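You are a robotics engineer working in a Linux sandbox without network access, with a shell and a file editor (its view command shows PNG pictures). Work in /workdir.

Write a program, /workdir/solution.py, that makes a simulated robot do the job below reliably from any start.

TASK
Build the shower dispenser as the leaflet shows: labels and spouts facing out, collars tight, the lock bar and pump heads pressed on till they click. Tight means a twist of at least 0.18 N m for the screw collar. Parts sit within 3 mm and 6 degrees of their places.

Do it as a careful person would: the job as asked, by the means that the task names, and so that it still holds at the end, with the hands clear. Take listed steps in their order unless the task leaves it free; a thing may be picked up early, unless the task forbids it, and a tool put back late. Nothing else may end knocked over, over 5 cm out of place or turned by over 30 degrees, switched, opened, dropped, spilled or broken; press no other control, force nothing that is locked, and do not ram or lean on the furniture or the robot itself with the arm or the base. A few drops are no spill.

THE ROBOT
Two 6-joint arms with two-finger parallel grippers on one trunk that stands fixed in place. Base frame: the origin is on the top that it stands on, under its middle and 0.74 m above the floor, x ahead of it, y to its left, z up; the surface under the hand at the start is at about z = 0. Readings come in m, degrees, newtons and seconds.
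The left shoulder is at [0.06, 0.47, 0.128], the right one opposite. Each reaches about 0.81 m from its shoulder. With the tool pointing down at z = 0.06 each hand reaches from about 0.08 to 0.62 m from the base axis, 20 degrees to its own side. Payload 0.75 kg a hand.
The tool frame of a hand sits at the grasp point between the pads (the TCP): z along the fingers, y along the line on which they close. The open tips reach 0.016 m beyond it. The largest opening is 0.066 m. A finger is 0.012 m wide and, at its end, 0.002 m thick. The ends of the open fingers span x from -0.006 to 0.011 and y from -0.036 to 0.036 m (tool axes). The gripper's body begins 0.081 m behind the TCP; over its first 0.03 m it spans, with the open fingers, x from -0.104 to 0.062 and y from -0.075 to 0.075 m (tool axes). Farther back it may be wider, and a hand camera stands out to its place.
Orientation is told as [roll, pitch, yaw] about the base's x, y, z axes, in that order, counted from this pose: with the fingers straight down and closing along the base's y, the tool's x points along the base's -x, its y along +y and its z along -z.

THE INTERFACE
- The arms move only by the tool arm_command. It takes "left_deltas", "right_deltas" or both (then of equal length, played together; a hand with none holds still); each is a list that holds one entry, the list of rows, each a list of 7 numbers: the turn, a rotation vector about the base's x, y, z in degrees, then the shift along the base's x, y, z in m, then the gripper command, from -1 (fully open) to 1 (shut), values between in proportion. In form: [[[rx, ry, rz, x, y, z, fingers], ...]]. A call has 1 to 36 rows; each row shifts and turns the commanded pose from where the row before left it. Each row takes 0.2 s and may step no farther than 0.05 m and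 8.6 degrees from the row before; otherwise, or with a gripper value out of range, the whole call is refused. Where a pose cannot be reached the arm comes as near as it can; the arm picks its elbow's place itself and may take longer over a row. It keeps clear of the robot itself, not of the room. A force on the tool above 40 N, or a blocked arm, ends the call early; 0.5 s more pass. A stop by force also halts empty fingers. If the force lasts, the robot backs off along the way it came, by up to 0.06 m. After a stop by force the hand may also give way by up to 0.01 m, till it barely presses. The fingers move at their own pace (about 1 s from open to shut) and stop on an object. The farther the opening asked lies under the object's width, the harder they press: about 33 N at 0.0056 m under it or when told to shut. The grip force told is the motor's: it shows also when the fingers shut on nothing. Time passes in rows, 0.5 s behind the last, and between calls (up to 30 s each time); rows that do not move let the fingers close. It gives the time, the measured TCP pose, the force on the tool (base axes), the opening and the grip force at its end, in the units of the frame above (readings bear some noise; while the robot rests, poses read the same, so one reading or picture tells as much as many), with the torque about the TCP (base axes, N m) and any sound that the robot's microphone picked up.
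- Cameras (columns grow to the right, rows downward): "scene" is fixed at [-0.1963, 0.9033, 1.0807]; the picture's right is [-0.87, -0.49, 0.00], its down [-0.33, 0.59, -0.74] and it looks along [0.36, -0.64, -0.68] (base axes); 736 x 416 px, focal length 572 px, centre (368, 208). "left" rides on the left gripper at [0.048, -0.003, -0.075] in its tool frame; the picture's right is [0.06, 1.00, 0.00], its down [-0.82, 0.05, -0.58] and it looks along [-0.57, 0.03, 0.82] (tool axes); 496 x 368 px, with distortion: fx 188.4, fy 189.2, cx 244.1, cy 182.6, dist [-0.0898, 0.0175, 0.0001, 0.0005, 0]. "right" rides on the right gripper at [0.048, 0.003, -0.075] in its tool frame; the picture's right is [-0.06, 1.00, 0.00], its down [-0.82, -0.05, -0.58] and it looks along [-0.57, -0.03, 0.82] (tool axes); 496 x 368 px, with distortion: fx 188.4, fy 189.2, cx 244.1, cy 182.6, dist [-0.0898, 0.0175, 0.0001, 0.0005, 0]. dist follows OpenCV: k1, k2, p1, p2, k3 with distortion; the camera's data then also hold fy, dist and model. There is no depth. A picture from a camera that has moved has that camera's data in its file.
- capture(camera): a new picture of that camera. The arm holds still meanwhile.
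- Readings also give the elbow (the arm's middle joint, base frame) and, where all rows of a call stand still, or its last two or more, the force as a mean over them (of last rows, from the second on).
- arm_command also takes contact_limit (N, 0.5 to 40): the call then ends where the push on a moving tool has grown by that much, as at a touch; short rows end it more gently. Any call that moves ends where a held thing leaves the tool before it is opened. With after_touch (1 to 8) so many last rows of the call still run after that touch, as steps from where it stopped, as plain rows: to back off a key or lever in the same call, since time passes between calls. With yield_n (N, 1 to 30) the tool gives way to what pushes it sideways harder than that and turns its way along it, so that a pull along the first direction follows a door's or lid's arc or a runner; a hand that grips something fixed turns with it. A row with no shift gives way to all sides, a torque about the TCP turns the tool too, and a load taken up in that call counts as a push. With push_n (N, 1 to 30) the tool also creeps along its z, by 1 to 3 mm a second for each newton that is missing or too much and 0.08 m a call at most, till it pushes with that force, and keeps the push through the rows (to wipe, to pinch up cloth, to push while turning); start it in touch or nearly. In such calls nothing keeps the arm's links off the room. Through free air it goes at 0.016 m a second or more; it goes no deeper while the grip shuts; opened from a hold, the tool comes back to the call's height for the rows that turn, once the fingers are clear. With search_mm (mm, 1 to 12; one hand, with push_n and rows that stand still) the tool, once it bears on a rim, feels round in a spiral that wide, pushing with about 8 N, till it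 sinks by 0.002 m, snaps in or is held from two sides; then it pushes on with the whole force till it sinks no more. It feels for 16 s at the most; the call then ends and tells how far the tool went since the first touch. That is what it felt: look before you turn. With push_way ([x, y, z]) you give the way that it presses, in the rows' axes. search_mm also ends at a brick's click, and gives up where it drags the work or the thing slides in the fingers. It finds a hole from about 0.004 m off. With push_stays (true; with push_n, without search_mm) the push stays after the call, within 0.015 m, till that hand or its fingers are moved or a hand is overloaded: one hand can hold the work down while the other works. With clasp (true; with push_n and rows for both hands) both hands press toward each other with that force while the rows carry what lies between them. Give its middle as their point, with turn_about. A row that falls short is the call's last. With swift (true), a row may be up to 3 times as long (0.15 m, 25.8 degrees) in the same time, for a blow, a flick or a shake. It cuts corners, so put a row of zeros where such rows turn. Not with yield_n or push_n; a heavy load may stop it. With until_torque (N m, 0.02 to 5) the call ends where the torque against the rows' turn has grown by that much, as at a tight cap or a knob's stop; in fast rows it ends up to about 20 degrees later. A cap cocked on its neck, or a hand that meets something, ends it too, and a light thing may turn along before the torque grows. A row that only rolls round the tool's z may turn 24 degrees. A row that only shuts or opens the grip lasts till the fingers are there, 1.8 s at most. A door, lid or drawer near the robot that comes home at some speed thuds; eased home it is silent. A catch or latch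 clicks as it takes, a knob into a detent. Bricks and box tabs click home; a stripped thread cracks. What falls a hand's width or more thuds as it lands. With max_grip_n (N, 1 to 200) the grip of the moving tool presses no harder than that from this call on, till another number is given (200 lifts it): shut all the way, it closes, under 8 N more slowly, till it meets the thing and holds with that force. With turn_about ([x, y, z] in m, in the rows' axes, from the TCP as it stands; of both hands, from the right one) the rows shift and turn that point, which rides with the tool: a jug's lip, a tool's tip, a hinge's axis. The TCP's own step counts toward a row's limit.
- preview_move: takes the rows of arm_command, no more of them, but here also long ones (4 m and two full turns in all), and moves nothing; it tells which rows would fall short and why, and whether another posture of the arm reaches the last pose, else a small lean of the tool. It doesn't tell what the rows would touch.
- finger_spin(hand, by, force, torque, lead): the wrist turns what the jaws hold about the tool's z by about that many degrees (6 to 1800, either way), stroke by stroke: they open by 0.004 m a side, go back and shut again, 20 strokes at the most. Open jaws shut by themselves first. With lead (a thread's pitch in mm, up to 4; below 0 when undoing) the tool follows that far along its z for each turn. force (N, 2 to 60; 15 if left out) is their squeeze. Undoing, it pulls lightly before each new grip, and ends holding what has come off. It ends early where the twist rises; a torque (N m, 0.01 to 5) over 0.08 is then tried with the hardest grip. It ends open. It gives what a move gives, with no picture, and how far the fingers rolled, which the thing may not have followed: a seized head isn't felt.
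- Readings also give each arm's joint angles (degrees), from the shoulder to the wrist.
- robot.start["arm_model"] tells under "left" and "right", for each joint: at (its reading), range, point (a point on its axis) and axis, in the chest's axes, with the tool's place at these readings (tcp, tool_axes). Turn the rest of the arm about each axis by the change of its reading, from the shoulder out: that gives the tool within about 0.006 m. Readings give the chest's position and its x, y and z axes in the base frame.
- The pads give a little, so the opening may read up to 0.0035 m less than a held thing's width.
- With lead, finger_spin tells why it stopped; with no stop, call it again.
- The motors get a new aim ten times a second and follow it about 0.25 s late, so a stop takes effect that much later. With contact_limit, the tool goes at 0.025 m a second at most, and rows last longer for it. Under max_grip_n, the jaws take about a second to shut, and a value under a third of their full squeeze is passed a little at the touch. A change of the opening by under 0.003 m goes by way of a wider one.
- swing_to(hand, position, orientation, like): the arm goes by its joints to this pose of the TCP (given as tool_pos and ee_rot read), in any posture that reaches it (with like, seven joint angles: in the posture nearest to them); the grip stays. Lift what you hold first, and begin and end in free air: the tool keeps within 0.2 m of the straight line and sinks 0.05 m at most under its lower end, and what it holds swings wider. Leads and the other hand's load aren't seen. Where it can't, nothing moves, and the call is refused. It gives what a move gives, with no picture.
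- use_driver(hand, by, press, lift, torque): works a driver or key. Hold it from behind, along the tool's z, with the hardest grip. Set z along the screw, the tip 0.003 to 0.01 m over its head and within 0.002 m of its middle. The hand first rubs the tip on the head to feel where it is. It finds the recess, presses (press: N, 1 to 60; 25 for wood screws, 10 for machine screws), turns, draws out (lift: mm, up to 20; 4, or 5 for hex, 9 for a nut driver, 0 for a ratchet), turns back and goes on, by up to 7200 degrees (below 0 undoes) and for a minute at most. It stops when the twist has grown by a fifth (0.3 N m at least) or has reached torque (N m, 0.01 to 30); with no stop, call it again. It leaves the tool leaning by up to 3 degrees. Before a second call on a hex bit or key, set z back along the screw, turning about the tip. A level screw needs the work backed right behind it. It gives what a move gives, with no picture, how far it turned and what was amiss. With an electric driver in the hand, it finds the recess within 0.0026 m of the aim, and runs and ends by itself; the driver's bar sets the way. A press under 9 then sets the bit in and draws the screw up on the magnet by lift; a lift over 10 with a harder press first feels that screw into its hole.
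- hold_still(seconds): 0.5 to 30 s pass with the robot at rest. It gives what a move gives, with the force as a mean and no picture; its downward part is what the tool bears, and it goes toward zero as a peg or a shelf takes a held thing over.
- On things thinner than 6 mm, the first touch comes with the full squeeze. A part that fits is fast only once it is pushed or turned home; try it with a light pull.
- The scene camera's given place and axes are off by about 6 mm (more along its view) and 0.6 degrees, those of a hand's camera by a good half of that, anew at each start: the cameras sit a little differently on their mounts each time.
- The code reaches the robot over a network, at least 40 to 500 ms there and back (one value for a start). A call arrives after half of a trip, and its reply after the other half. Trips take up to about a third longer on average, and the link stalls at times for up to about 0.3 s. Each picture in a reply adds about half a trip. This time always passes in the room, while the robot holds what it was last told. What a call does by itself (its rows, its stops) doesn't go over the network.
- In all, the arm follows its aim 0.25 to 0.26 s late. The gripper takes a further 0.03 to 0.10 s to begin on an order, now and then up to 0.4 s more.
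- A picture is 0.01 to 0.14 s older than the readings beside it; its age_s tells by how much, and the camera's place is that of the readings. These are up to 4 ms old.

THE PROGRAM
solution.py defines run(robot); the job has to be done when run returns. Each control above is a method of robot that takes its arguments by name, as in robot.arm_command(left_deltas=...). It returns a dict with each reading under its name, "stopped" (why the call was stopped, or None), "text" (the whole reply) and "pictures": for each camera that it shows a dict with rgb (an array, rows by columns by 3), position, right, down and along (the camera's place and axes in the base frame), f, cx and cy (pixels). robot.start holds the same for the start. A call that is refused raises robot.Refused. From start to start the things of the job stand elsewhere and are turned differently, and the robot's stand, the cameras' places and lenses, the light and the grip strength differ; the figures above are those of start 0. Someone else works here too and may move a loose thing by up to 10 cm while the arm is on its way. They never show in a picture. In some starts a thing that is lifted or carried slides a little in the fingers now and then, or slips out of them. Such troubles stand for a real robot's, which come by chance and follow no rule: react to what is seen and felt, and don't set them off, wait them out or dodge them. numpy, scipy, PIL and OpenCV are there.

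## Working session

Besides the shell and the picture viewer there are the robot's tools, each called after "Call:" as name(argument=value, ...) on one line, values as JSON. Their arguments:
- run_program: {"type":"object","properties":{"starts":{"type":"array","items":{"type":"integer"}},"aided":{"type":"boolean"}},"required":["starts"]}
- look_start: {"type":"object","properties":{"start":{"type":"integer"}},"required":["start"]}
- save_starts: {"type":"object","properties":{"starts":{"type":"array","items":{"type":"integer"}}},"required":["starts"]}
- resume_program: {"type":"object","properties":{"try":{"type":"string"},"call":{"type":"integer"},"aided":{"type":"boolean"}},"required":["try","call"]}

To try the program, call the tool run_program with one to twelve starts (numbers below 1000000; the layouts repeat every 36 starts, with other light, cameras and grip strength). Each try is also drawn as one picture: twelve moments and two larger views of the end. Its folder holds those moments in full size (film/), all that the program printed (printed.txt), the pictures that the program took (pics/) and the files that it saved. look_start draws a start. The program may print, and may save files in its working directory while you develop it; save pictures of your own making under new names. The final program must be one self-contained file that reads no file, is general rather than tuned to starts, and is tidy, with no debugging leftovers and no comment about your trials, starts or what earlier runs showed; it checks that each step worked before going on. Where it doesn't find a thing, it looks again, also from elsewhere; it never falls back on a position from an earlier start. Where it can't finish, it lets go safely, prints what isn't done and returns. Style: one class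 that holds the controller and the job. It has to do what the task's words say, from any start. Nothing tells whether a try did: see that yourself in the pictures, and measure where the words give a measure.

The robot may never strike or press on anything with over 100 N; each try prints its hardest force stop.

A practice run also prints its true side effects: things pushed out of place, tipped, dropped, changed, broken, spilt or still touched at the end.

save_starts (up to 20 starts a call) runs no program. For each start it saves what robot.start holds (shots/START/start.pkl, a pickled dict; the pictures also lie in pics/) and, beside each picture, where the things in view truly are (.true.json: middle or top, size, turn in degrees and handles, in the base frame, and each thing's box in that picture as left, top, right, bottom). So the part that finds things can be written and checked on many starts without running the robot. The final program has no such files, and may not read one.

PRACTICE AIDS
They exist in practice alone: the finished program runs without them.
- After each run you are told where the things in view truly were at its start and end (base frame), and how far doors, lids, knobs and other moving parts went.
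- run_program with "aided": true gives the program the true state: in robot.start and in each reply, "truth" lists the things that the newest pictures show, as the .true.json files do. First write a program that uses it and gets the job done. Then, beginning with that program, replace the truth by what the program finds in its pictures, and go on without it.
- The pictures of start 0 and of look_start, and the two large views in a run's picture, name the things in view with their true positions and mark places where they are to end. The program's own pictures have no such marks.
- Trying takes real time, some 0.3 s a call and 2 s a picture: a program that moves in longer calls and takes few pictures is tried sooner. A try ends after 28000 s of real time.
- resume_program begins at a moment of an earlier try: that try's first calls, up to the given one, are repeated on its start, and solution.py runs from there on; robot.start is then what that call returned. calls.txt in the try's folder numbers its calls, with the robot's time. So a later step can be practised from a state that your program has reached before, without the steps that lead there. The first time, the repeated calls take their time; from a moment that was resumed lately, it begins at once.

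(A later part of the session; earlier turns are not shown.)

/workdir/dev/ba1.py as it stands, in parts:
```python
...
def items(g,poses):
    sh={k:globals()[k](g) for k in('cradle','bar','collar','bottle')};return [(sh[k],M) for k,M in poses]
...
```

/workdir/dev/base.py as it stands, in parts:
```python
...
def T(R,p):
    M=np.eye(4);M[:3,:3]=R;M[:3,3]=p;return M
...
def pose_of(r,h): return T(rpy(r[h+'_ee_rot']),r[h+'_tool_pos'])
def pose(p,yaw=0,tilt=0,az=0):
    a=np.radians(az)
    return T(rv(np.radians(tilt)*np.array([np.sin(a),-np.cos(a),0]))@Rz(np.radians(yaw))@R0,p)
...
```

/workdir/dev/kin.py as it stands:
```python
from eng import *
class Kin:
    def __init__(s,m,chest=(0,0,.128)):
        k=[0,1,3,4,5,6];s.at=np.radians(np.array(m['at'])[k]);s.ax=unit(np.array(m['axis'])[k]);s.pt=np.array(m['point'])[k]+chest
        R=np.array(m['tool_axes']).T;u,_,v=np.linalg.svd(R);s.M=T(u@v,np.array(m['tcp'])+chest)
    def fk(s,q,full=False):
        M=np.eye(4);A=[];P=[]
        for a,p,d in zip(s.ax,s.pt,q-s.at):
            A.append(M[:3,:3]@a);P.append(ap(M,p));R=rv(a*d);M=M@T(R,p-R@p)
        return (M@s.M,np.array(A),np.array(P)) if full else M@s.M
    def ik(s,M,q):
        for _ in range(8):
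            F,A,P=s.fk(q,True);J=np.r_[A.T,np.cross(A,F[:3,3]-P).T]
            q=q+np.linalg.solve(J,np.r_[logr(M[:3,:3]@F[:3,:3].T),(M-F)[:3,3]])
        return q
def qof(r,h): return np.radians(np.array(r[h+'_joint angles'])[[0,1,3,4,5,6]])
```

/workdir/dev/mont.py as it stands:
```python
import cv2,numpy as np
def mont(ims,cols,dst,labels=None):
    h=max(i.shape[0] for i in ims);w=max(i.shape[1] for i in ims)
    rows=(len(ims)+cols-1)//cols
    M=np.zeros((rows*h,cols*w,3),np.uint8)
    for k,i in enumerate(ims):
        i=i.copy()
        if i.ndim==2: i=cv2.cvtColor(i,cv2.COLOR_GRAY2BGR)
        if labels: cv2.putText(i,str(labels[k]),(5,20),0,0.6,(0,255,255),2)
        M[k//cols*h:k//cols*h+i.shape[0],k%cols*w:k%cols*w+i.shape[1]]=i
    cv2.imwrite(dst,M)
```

```bash
cd /workdir; cat > dev/t.py <<'E'
from kin import *
np.set_printoptions(suppress=True,linewidth=200,precision=2)
for run,s,rng in(('005_start0',0,range(44)),('006_start35',35,range(0,2))):
  L=pickle.load(open(f'runs/{run}/log.pkl','rb'));st=pickle.load(open(f'shots/{s}/start.pkl','rb'))
  for h in('left','right'):
    K=Kin(st['arm_model'][h]);D=[]
    for i in rng:
        l=L[i]
        if l['cam']!=h: continue
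        r=l['r'];q=K.ik(pose_of(r,h),qof(r,h));qc=K.ik(l['cmd'][h],q)
        F,A,P=K.fk(q,True);J=np.r_[A.T,np.cross(A,F[:3,3]-P).T]
        tau=J.T@np.r_[r[h+'_torque'],r[h+'_force']]
        D.append((np.degrees(qc-q),tau));print(i,h,np.degrees(q).round(0),np.degrees(qc-q),tau)
E
python3 dev/t.py
```

```text
0 left [ 53.  11.  62.  -0. 107.  53.] [-0.12 -0.05  0.25  0.06 -0.28  0.2 ] [-0.24  0.44  0.79 -0.12  0.5   0.03]
1 left [56.  5. 88.  0. 88. 56.] [ 0.22 -0.55  0.28 -0.03 -0.23  0.22] [ 0.16 -0.04 -1.92  0.08 -1.29 -0.01]
2 left [ 50.  -6. 100.   0.  86.  50.] [ 0.12 -0.16 -0.04 -0.09 -0.01  0.12] [ 0.19 -0.02 -1.59 -0.   -0.9  -0.04]
3 left [62. 16. 73.  0. 91. 61.] [ 0.12  1.01 -1.77 -0.14  1.03  0.22] [-0.25  0.5   1.7  -0.05  1.02  0.02]
4 left [63.  0. 94.  0. 86. 63.] [ 0.13 -0.51  0.12 -0.09  0.13  0.14] [ 0.47  0.22 -1.7   0.33 -1.23 -0.  ]
5 left [51. 10. 81.  0. 89. 51.] [ 0.03  0.59 -0.89 -0.03  0.66 -0.07] [ 0.07  0.47  1.83 -0.05  1.02 -0.03]
6 left [56.  5. 88.  1. 88. 11.] [ 0.59 -0.8   0.36 -0.69 -0.45  0.41] [-0.15 -0.06 -2.2  -0.14 -1.57  0.01]
7 left [ 56.   5.  88.   1.  88. -34.] [ 0.45 -0.7   0.29 -0.97 -0.84  0.48] [ 0.16  0.29 -0.26  0.08 -0.5   0.01]
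8 left [ 56.   5.  87.   1.  90. -79.] [ 0.44 -0.7   0.89 -0.89 -2.05  0.27] [-0.19  0.59  1.62 -0.09  0.73  0.01]
9 left [  56.    5.   87.    0.   90. -123.] [ 0.33 -0.86  1.37 -0.41 -2.45 -0.24] [0.02 0.08 0.81 0.08 0.64 0.05]
10 left [ 56.   5.  87.   1.  89. -34.] [ 0.4  -0.79  0.63 -0.82 -1.13  0.92] [ 0.01  0.35 -1.12 -0.01 -0.93  0.  ]
11 left [57.  5. 88. -0. 87. 56.] [-0.07 -0.32 -0.3   0.06  0.18  0.32] [-0.27 -0.06 -2.03 -0.23 -1.32 -0.01]
12 left [ 57.   5.  88.  -1.  88. 102.] [-0.52 -0.37 -0.2   0.84 -0.32 -0.17] [ 0.34  0.78  0.81  0.24 -0.01  0.03]
13 left [ 57.   5.  87.  -1.  89. 147.] [-0.59 -0.35  0.44  1.13 -1.26 -0.12] [ 0.06  0.51  1.54 -0.    0.71 -0.03]
14 left [57.  5. 88. -0. 88. 57.] [-0.05 -0.3  -0.05  0.14 -0.03 -0.05] [ 0.4   0.42 -0.72  0.2  -0.69  0.01]
15 left [ 57. -11. 107.   0.  59.   1.] [ 0.48 -0.54  0.28 -1.18 -0.51  1.22] [ 0.18  0.01 -1.74  0.01 -1.07 -0.01]
16 left [ 64. -10. 113. -11.  33.  16.] [ 0.59  0.82 -0.1  -2.44 -0.46  2.34] [-0.25 -1.22 -1.06 -0.06 -0.22  0.05]
17 left [ 69.  -4.  99. -25.  76.  72.] [-0.64  0.9  -0.89  0.67  0.24  0.16] [-0.51  0.22  1.71  0.09  0.97 -0.01]
18 left [ 47.  14.  76.  18. 106.  50.] [-0.09  0.58 -0.3   0.53  0.19 -0.39] [ 0.01  0.19  1.52 -0.36  0.9   0.02]
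19 left [ 63.  19.  69. -12. 114.  59.] [-0.1   0.78 -0.57 -0.22  0.24  0.27] [-0.    0.26  1.57  0.22  0.85 -0.09]
20 left [ 57.   8.  67.  -0. 107.  57.] [-0.21 -1.28  0.72  0.5  -0.92 -0.07] [-0.3   1.18  0.39 -0.19 -0.3   0.05]
21 left [ 33.  12.  61.   0. 108.  33.] [ 0.08  0.13  0.28 -0.12 -0.21 -0.15] [ 0.06  0.36  1.69 -0.02  1.14  0.03]
22 left [ 19.   2.  78.   0. 101.  19.] [ 0.31 -1.27  1.07 -0.33 -0.43  0.15] [ 0.07 -0.05 -2.02 -0.03 -1.35  0.02]
23 left [ 26. -17. 103.   0.  94.  26.] [ 0.46 -0.37  0.79 -0.36 -0.47  0.54] [-0.12 -0.09 -1.43 -0.07 -0.73  0.02]
24 left [ 63. -10.  91.  -0.  99.  63.] [-0.25  0.58 -0.52  0.18  0.25 -0.03] [-0.03  0.37  1.42 -0.    0.55 -0.04]
25 left [ 66.  37.  36.  -0. 107.  66.] [-0.15  0.29 -0.29  0.19  0.08  0.1 ] [ 0.38  0.96  2.09  0.19  1.83 -0.04]
26 left [34. 18. 75.  0. 89. 34.] [ 0.2  -1.03  0.47 -0.03 -0.38  0.  ] [-0.17 -0.4  -2.44 -0.13 -1.62 -0.02]
27 left [34. 17. 75.  1. 88.  9.] [ 0.22 -0.73 -0.36 -0.64  0.18  0.14] [ 0.21  0.49 -1.08  0.11 -1.15  0.05]
28 left [ 27.  -9. 105.   1.  85. -63.] [ 0.67 -1.18  1.12 -1.04 -1.76  0.68] [ 0.29  0.08 -1.71  0.17 -1.03  0.01]
29 left [ 16. -19.  96.   1. 103.  16.] [ 0.24 -0.4  -0.09 -0.62 -0.17  0.4 ] [ 0.06  0.95  0.78  0.04 -0.34 -0.  ]
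30 right [ 50.  -1.  77.   1. 104.  50.] [ 0.43  0.63 -0.5  -0.49  0.12  0.41] [ 0.03  0.77  2.25  0.06  1.07 -0.  ]
31 right [49. 14. 72.  0. 94. 49.] [ 0.08  0.96 -1.09 -0.44 -0.12  0.05] [-0.08  0.69  2.28  0.02  1.56  0.01]
32 right [ 43.   8.  82.   1.  92. -47.] [ 0.31 -1.34  1.25 -1.   -1.85  0.38] [-0.09 -0.15 -2.19 -0.04 -1.47 -0.03]
33 right [ 65.  29.  50.   0. 101.  65.] [ 0.06  1.57 -2.79 -0.18  1.36  0.33] [-0.18  1.1   2.53 -0.04  1.83  0.  ]
34 right [ 65.  30.  48.   1. 103.   5.] [ 0.24  0.19 -0.26 -0.88 -0.55 -0.15] [-0.27  0.64  2.2  -0.18  1.82  0.03]
35 right [68. 26. 57. -0. 74.  8.] [ 0.56 -1.01 -0.44 -1.4  -0.31  0.99] [ 0.23 -0.2  -1.8   0.12 -1.54 -0.03]
36 right [71. 33. 51. -0. 53.  1.] [ 0.54  0.39 -1.13 -1.3  -0.73  0.87] [-0.    1.6   3.12 -0.05  2.26 -0.06]
37 right [ 71.  34.  48.  -1.  55. -88.] [ 0.42 -0.87  1.64 -1.01 -3.14  0.36] [-0.45  0.33  1.24 -0.04  1.05  0.05]
38 right [68. 26. 56.  2. 74. -3.] [ 0.16 -1.53  0.6  -0.91 -0.41  0.78] [ 0.5  -0.25 -2.57  0.11 -2.38 -0.05]
39 right [ 46.  41.  29.   0. 110.  46.] [ 0.19  2.04 -3.98 -0.07  2.01  0.27] [ 0.15  1.11  2.34  0.04  2.36 -0.01]
40 right [ 58. -12. 100.  -0.  91.  57.] [-0.24 -0.05  0.49  0.09 -0.02 -0.14] [-0.27 -0.39 -1.8  -0.16 -1.12  0.01]
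41 right [ 63.  -8. 118.  -0.  69.  63.] [-0.04  1.37  0.38  0.13 -0.9  -0.09] [ 0.2  -0.64 -0.93  0.17 -0.08  0.01]
42 right [ 78. -11. 126. -28.  62.  91.] [-0.02  0.59 -0.1  -0.24 -0.39  0.39] [ 0.3   0.3  -1.4  -0.1  -0.9   0.03]
43 right [ 58. -13. 101.  -0.  91.  57.] [-0.17  1.1  -0.61  0.15  0.19 -0.06] [-0.16  0.37  1.85 -0.1   0.81  0.04]
0 right [ 66.  36.  38.   0. 106.  66.] [-0.06  1.34 -2.39  0.03  0.74  0.15] [ 0.09  1.35  2.63  0.08  2.27 -0.01]
1 right [ 62.  22.  62.   1.  98. -27.] [ 0.38 -1.51  1.12 -1.02 -1.36  0.04] [ 0.   -0.33 -2.59 -0.01 -2.03  0.02]
```

```bash
cd /workdir; cat > dev/v1.py <<'E'
from eng import *
from mont import mont
L=pickle.load(open('runs/006_start35/log.pkl','rb'))
g=lambda x:(255*(x/255.)**.6).astype(np.uint8)
mont([g(L[i]['pic']['rgb'][:,:,::-1]) for i in (26,27,28,30)],2,'v/a.png',[L[i]['r']['right_opening'] for i in (26,27,28,30)])
E
python3 dev/v1.py; cat dev/f1.py | head -20
```

```text
from kin import *
np.set_printoptions(suppress=True,linewidth=200)
L=pickle.load(open('runs/006_start35/log.pkl','rb'))
v=View(L[30]['pic']);X=inv(pose_of(L[30]['r'],'right'))@v.C;print(X[:3,3]);X[:3,3]=[.048,.0027,-.076]
op=[.0658,.0331,.0001]
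D={'A':([(583,66),(680,824),(780,1584)],[(986,41),(884,812),None]),'B':([(597,115),(689,873),None],[(978,93),(881,862),None]),
'C':([(445,610),(585,1385),(742,2160)],[(1170,590),(1015,1375),(855,2150)]),
'H1':([(125,573),(365,1348),(652,2121)],[(1484,539),(1206,1328),(897,2116)]),'H3':([(327,684),(506,1458),(712,2226)],[(1288,666),(1091,1447),None]),
'E':([(398,620),(552,1392),(730,2165)],[(1216,601),(1046,1380),(862,2160)]),'F':([(85,470),(330,1240),(636,2010)],[(1520,420),(1226,1213),(897,2003)]),
'Fo':([None,(50,1232),(310,2005)],[None,(1560,1188),(1255,1978)]),'To':([None,(195,985),(410,1742)],[None,(1400,927),(1140,1708)]),
'Mo':([None,(25,1160),(293,1900)],[None,(1580,1110),(1260,1890)]),'N':([(380,665),(541,1440),(725,2210)],[(1235,650),(1060,1430),(872,2208)]),
'Lo':([None,(-60,1400),(135,2290)],[None,None,(1425,2262)]),'knee':([(320,238),(495,997),(712,1755)],[(1255,192),(1062,970),(835,1748)])}
def f(x):
    C=move(X,np.r_[0,0,0,0,x[-1],0]);o=[]
    for j,(k,(a,b)) in enumerate(D.items()):
        p=x[3*j:3*j+3]
        for sg,lst in((-1,a),(1,b)):
            for n,u in enumerate(lst):
                if u is None or u[0]<0: continue
                U=np.array([u[0],u[1]-766*n])/3.218+[-.5,129.5];o.append(v.proj([p[0],sg*(p[1]+op[n]/2),p[2]],C)-U)
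```

View /workdir/v/a.png

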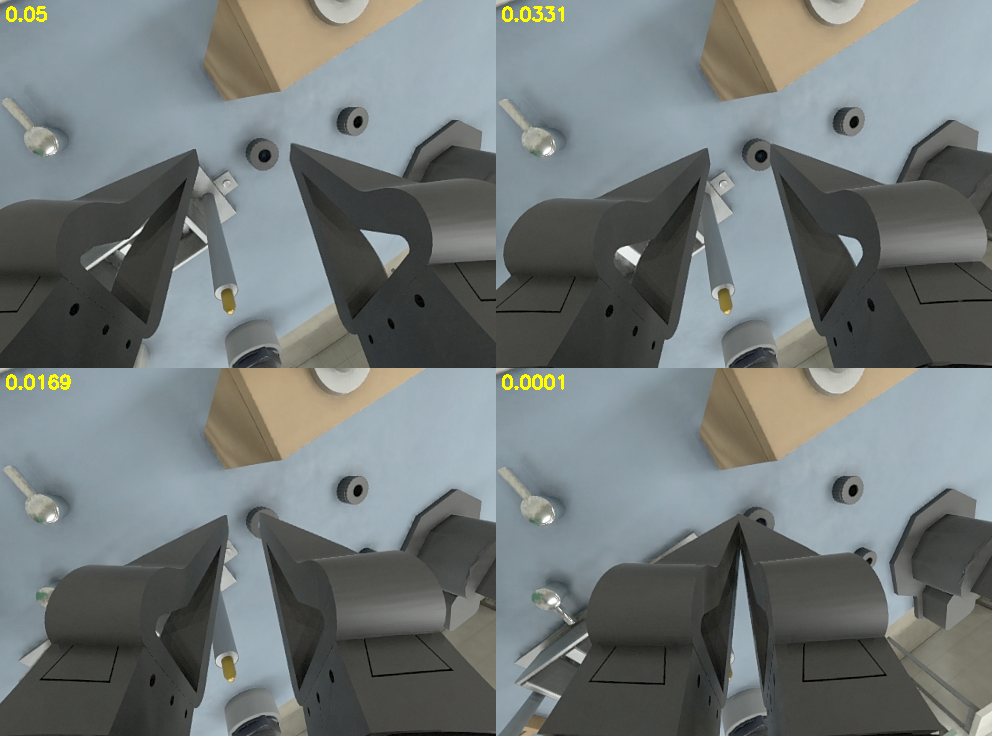

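```bash
mkdir -p /workdir/src; cd /workdir; cat > src/a_geo.py <<'E'
"""Builds the shower dispenser: bottles, dip-tube pumps, collars, lock bar and pump heads.

Lengths are in metres and angles in radians. Poses are 4x4 matrices in the base frame.
"""
from types import SimpleNamespace as Record

import cv2
import numpy as np
from scipy.spatial.transform import Rotation

DEG = np.pi / 180
UP = np.array([0.0, 0.0, 1.0])
SIDE = {"left": 1, "right": -1}


# ---------------------------------------------------------------- geometry

def unit(v):
    v = np.asarray(v, float)
    return v / np.maximum(np.linalg.norm(v, axis=-1, keepdims=True), 1e-12)


def turn(axis, angle):
    """Rotation matrices about the x, y or z axis (0, 1, 2)."""
    angle = np.asarray(angle, float)
    i, j = (axis + 1) % 3, (axis + 2) % 3
    out = np.zeros(angle.shape + (3, 3))
    out[..., axis, axis] = 1
    out[..., i, i] = out[..., j, j] = np.cos(angle)
    out[..., j, i] = np.sin(angle)
    out[..., i, j] = -np.sin(angle)
    return out


def rotation(vector):
    return cv2.Rodrigues(np.asarray(vector, float))[0]


def rotvec(matrix):
    return Rotation.from_matrix(matrix).as_rotvec()


def frame(position=(0, 0, 0), axes=np.eye(3)):
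    position, axes = np.asarray(position, float), np.asarray(axes, float)
    out = np.zeros(np.broadcast_shapes(position.shape[:-1], axes.shape[:-2]) + (4, 4))
    out[..., :3, :3], out[..., :3, 3], out[..., 3, 3] = axes, position, 1
    return out


def upright(position, yaw=0.0):
    return frame(position, turn(2, yaw))


def inverse(pose):
    axes = np.swapaxes(pose[..., :3, :3], -1, -2)
    return frame(-(axes @ pose[..., :3, 3:])[..., 0], axes)


def carry(pose, points):
    """Points given in the frame of a pose, in the frame that the pose is given in."""
    return np.asarray(points, float) @ np.swapaxes(pose[..., :3, :3], -1, -2) + (
        pose[:3, 3] if pose.ndim == 2 else pose[..., None, :3, 3])


def nudged(pose, step):
    """A pose turned by step[:3] about its own origin and shifted by step[3:], in base axes."""
    return frame(pose[:3, 3] + step[3:], rotation(step[:3]) @ pose[:3, :3])


def step_between(start, end):
    return np.r_[rotvec(end[:3, :3] @ start[:3, :3].T), end[:3, 3] - start[:3, 3]]


def shifted(pose, shift):
    return frame(pose[..., :3, 3] + shift, pose[..., :3, :3])


def raised(pose, height):
    return shifted(pose, UP * height)


def yaw_of(pose):
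    return np.arctan2(pose[1, 0], pose[0, 0])


def lean_of(pose):
    return np.arccos(np.clip(pose[2, 2], -1, 1))


def wrapped(angle, period=2 * np.pi):
    return (angle + period / 2) % period - period / 2


def apart(a, b):
    """Horizontal distance between two poses."""
    return float(np.linalg.norm(a[:2, 3] - b[:2, 3]))


# -------------------------------------------------------------- kinematics

SHOULDER = {hand: np.array([0.06, 0.47 * side, 0.128]) for hand, side in SIDE.items()}
UPPER_ARM, UPPER_BEND, FOREARM, HAND = 0.30594, 11.31 * DEG, 0.3, 0.2
JOINT_LOW = np.array([-165, -95, 14, -165, 14, -168]) * DEG
JOINT_HIGH = np.array([165, 66, 170, 165, 121, 168]) * DEG
TOOL_DOWN = np.diag([-1.0, 1.0, -1.0])
WRIST_TO_TOOL = turn(1, 90 * DEG)
CAMERA_MOUNT = {
    "left": frame((0.0478, -0.0029, -0.076), rotation(np.array([-28.0, -26.47, 83.63]) * DEG)),
    "right": frame((0.048, 0.0027, -0.076), rotation(np.array([-26.83, -28.53, 90.22]) * DEG)),
}


def tool_at(position, yaw=0.0, lean=0.0):
    """Tool pose: fingers down, leant about their closing line (camera side down), then turned."""
    return frame(position, turn(2, yaw) @ turn(1, -np.asarray(lean)) @ TOOL_DOWN)


def arm_chain(hand, joints):
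    """Elbow, wrist and tool pose for joint angles of shape (..., 6)."""
    heading, shoulder, elbow, twist, bend, roll = np.moveaxis(np.asarray(joints, float), -1, 0)
    base = turn(2, heading)
    elbow_at = SHOULDER[hand] + UPPER_ARM * (base @ turn(1, shoulder + UPPER_BEND))[..., 2]
    forearm = base @ turn(1, shoulder + elbow - 90 * DEG)
    wrist_at = elbow_at + FOREARM * forearm[..., 0]
    axes = forearm @ turn(0, twist) @ turn(1, bend) @ turn(0, roll) @ WRIST_TO_TOOL
    return elbow_at, wrist_at, frame(wrist_at + HAND * axes[..., 2], axes)


def tool_pose(hand, joints):
    return arm_chain(hand, joints)[2]


def joints_for(hand, pose):
    """Joint angles for tool poses; poses beyond reach give a stretched, out-of-range elbow."""
    reach = pose[..., :3, 3] - HAND * pose[..., :3, 2] - SHOULDER[hand]
    heading = np.arctan2(reach[..., 1], reach[..., 0])
    span = np.linalg.norm(reach, axis=-1)
    at_shoulder = np.arccos(np.clip((UPPER_ARM ** 2 + span ** 2 - FOREARM ** 2) / (2 * UPPER_ARM * span), -1, 1))
    at_elbow = np.arccos(np.clip((UPPER_ARM ** 2 + FOREARM ** 2 - span ** 2) / (2 * UPPER_ARM * FOREARM), -1, 1))
    shoulder = np.arccos(reach[..., 2] / span) - at_shoulder - UPPER_BEND
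    elbow = np.pi - at_elbow + UPPER_BEND
    forearm = turn(2, heading) @ turn(1, shoulder + elbow - 90 * DEG)
    wrist = np.swapaxes(forearm, -1, -2) @ pose[..., :3, :3] @ WRIST_TO_TOOL.T
    twist = np.arctan2(wrist[..., 1, 0], -wrist[..., 2, 0])
    bend = np.arccos(np.clip(wrist[..., 0, 0], -1, 1))
    roll = np.arctan2(wrist[..., 0, 1], wrist[..., 0, 2])
    return np.stack([heading, shoulder, elbow, twist, bend, roll], -1)


def joint_margin(joints):
    return np.minimum(joints - JOINT_LOW, JOINT_HIGH - joints).min(-1)
E
sed -i 's/JOINT_LOW = np.array(\[-165, -95, 14,/JOINT_LOW = np.array([-165, -95, 27,/' src/a_geo.py
cat > dev/t.py <<'E'
import sys;sys.path.insert(0,'src')
from a_geo import *
import pickle
np.set_printoptions(suppress=True,linewidth=200,precision=2)
L=pickle.load(open(f'runs/005_start0/log.pkl','rb'))
for i in (0,9,13,16,17,18,32,37,42):
    l=L[i];h=l['cam'];r=l['r']
    P=frame(r[h+'_tool_pos'],Rotation.from_euler('xyz',r[h+'_ee_rot'],degrees=True).as_matrix()@TOOL_DOWN)
    q=joints_for(h,P);print(h,q/DEG,np.array(r[h+'_joint angles'])[[0,1,3,4,5,6]],np.abs(tool_pose(h,q)-P).max(),(arm_chain(h,q)[0]-r[h+'_elbow'])*1e3)
E
python3 dev/t.py
```

```text
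left [-53.25  10.44  62.36   0.06 107.28 -52.93] [ 53.2  10.5  62.4   0.  107.2  52.9] 2.7755575615628914e-16 [-2.77  0.47 -1.34]
left [-56.39   5.29  86.58  -0.41  90.06 123.03] [  56.4    5.3   86.6    0.3   90.  -123. ] 2.220446049250313e-16 [ 1.78 -1.51 -1.22]
left [ -57.31    4.79   87.51    1.13   88.88 -146.84] [ 57.3   4.8  87.5  -1.   88.8 146.8] 3.3306690738754696e-16 [ 0.31 -0.09 -0.26]
left [-64.23  -9.92 113.14  10.66  32.61 -15.78] [ 64.2  -9.8 113.1 -10.6  32.6  15.7] 1.2836953722228372e-16 [-0.38  1.83  0.15]
left [-69.23  -3.72  99.32  24.6   75.74 -72.57] [ 69.2  -3.6  99.2 -24.6  75.7  72.5] 1.5265566588595902e-16 [ 1.32 -1.16  1.96]
left [-47.47  14.27  75.7  -18.38 106.2  -50.47] [ 47.5  14.3  75.7  18.4 106.2  50.4] 1.8127860323957634e-16 [ 1.61 -0.75  2.25]
right [ 43.14   7.65  82.37   1.    91.93 -46.93] [ 43.1   7.7  82.3   1.   92.  -47. ] 1.244664094013359e-16 [-0.78 -1.53  0.24]
right [ 71.23  34.32  47.98  -0.47  55.09 -88.28] [ 71.2  34.5  47.7  -0.5  55.2 -88.3] 2.7755575615628914e-16 [-0.11 -1.23  3.23]
right [ 78.41 -10.67 126.42 -27.86  61.91  91.12] [ 78.4 -10.6 126.4 -27.8  61.9  91.1] 2.220446049250313e-16 [-1.61  0.75  1.42]
```

```bash
cd /workdir; cat > dev/ex4.py <<'E'

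import pickle,time
def pose_of(r,h): return frame(r[h+'_tool_pos'],Rotation.from_euler('xyz',r[h+'_ee_rot'],degrees=True).as_matrix()@TOOL_DOWN)
def run(robot):
    np.set_printoptions(suppress=True,linewidth=200,precision=2)
    t0=time.time();cmd={};log=[];mv=[]
    def note(h,r,tag):
        q=joints_for(h,pose_of(r,h));mv.append(dict(h=h,tag=tag,q=q,c=cmd[h].copy(),F=r[h+'_force'],M=r[h+'_torque'],t=r['clock'],stop=r['stopped']))
    for h,s in SIDE.items():
        P=tool_at((.3,.42*s,.27),-90*DEG*s)
        r=robot.swing_to(hand=h,position=P[:3,3].tolist(),orientation=[0,0,-90*s]);cmd[h]=joints_for(h,P);note(h,r,'swing')
        print(r['clock'],r['text'][:300] if s>0 else '')
    def go(h,q,tag='',hold=0):
        t=np.linspace(0,1,200)[:,None];P=tool_pose(h,cmd[h]+t*(q-cmd[h]))
        d=np.maximum(np.linalg.norm(np.diff(P[:,:3,3],axis=0),axis=1)/.04,np.linalg.norm(rotvec(P[1:,:3,:3]@P[:-1,:3,:3].transpose(0,2,1)),axis=1)/(8*DEG))
        d=np.r_[0,np.cumsum(d)];n=max(1,int(np.ceil(d[-1])));P=tool_pose(h,cmd[h]+np.interp(np.linspace(0,d[-1],n+1),d,t[:,0])[:,None]*(q-cmd[h]))
        rows=[]
        for a,b in zip(P,P[1:]): x=step_between(a,b);rows.append([*(x[:3]/DEG).tolist(),*x[3:].tolist(),-1])
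        rows+=[[0,0,0,0,0,0,-1]]*hold
        for i in range(0,len(rows),36): r=robot.arm_command(**{h+'_deltas':[rows[i:i+36]]})
        cmd[h]=q;note(h,r,tag);return r
    for h,s in SIDE.items():
        for x,y,z,yaw,lean in[(.30,.50,.235,-90,0),(.30,.34,.235,-90,0),(.28,.18,.235,-90,0),(.27,.03,.235,-90,0),(.25,-.04,.235,-85,22),(.2,.05,.27,-150,-15),(.3,.1,.235,-170,0),(.2,.3,.235,-170,0),
              (.17,.22,.235,-20,0),(.27,.05,.235,0,0),(.33,.1,.27,0,25),(.42,.2,.235,0,10),(.42,.45,.235,0,10)]:
            q=joints_for(h,tool_at((x,y*s,z),yaw*DEG*s,lean*DEG))
            if joint_margin(q)<0: print('out',h,x,y,q/DEG);continue
            r=go(h,q,'move',1)
            c=robot.capture(camera=h)
            log.append(dict(cam=h,pic=c['pictures'][h],r={k:v for k,v in r.items() if k not in('pictures','text','truth')},truth=c.get('truth')))
        for P in(tool_at((.3,.2*s,.235),-60*DEG*s),tool_at((.33,.4*s,.235),-60*DEG*s)):
            q=joints_for(h,P);go(h,q,'move')
            for k in(1,-1,1,-1):
                go(h,q+k*np.array([1,1.5,-1.5,1.5,1.5,1.5])*DEG*(1 if s>0 else np.array([1,1,-1,1,1,1])),'wig',s>0)
    pickle.dump((log,mv,robot.start),open('log.pkl','wb'))
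    print(mv[-1]['t'],time.time()-t0,[m['stop'] for m in mv if m['stop']])
E
cat src/a_geo.py dev/ex4.py > solution.py; python3 - <<'E'
import sys;sys.path.insert(0,'src')
from a_geo import *
np.set_printoptions(suppress=True,linewidth=200,precision=0)
for x,y,z,yaw,lean in[(.30,.50,.235,-90,0),(.30,.34,.235,-90,0),(.28,.18,.235,-90,0),(.27,.03,.235,-90,0),(.25,-.04,.235,-85,22),(.2,.05,.27,-150,-15),(.3,.1,.235,-170,0),(.2,.3,.235,-170,0),(.17,.22,.235,-20,0),(.27,.05,.235,0,0),(.33,.1,.27,0,25),(.42,.2,.235,0,10),(.42,.45,.235,0,10)]:
    q=joints_for('left',tool_at((x,y,z),yaw*DEG,lean*DEG));print(q/DEG,joint_margin(q)>0)
E
```

```text
[  7. -22. 111.   0.  91.  97.] True
[-28. -16. 106.   0.  90.  62.] True
[-53.   1.  88.   0.  91.  37.] True
[-64.  29.  47.   0. 104.  26.] True
[-67.  24.  58.  -7.  77.  18.] True
[-78.  22.  53.  15. 109.  77.] True
[-57.  17.  66.   0.  97. 113.] True
[-51. -26. 114.   0.  92. 119.] True
[-66. -16. 106.  -0.  90. -46.] True
[-63.  24.  56.  -0. 101. -63.] True
[-63.  11.  71.  22.  86. -63.] True
[-40.  13.  73.   6.  87. -40.] True
[-4. -6. 97.  1. 80. -4.] True
```

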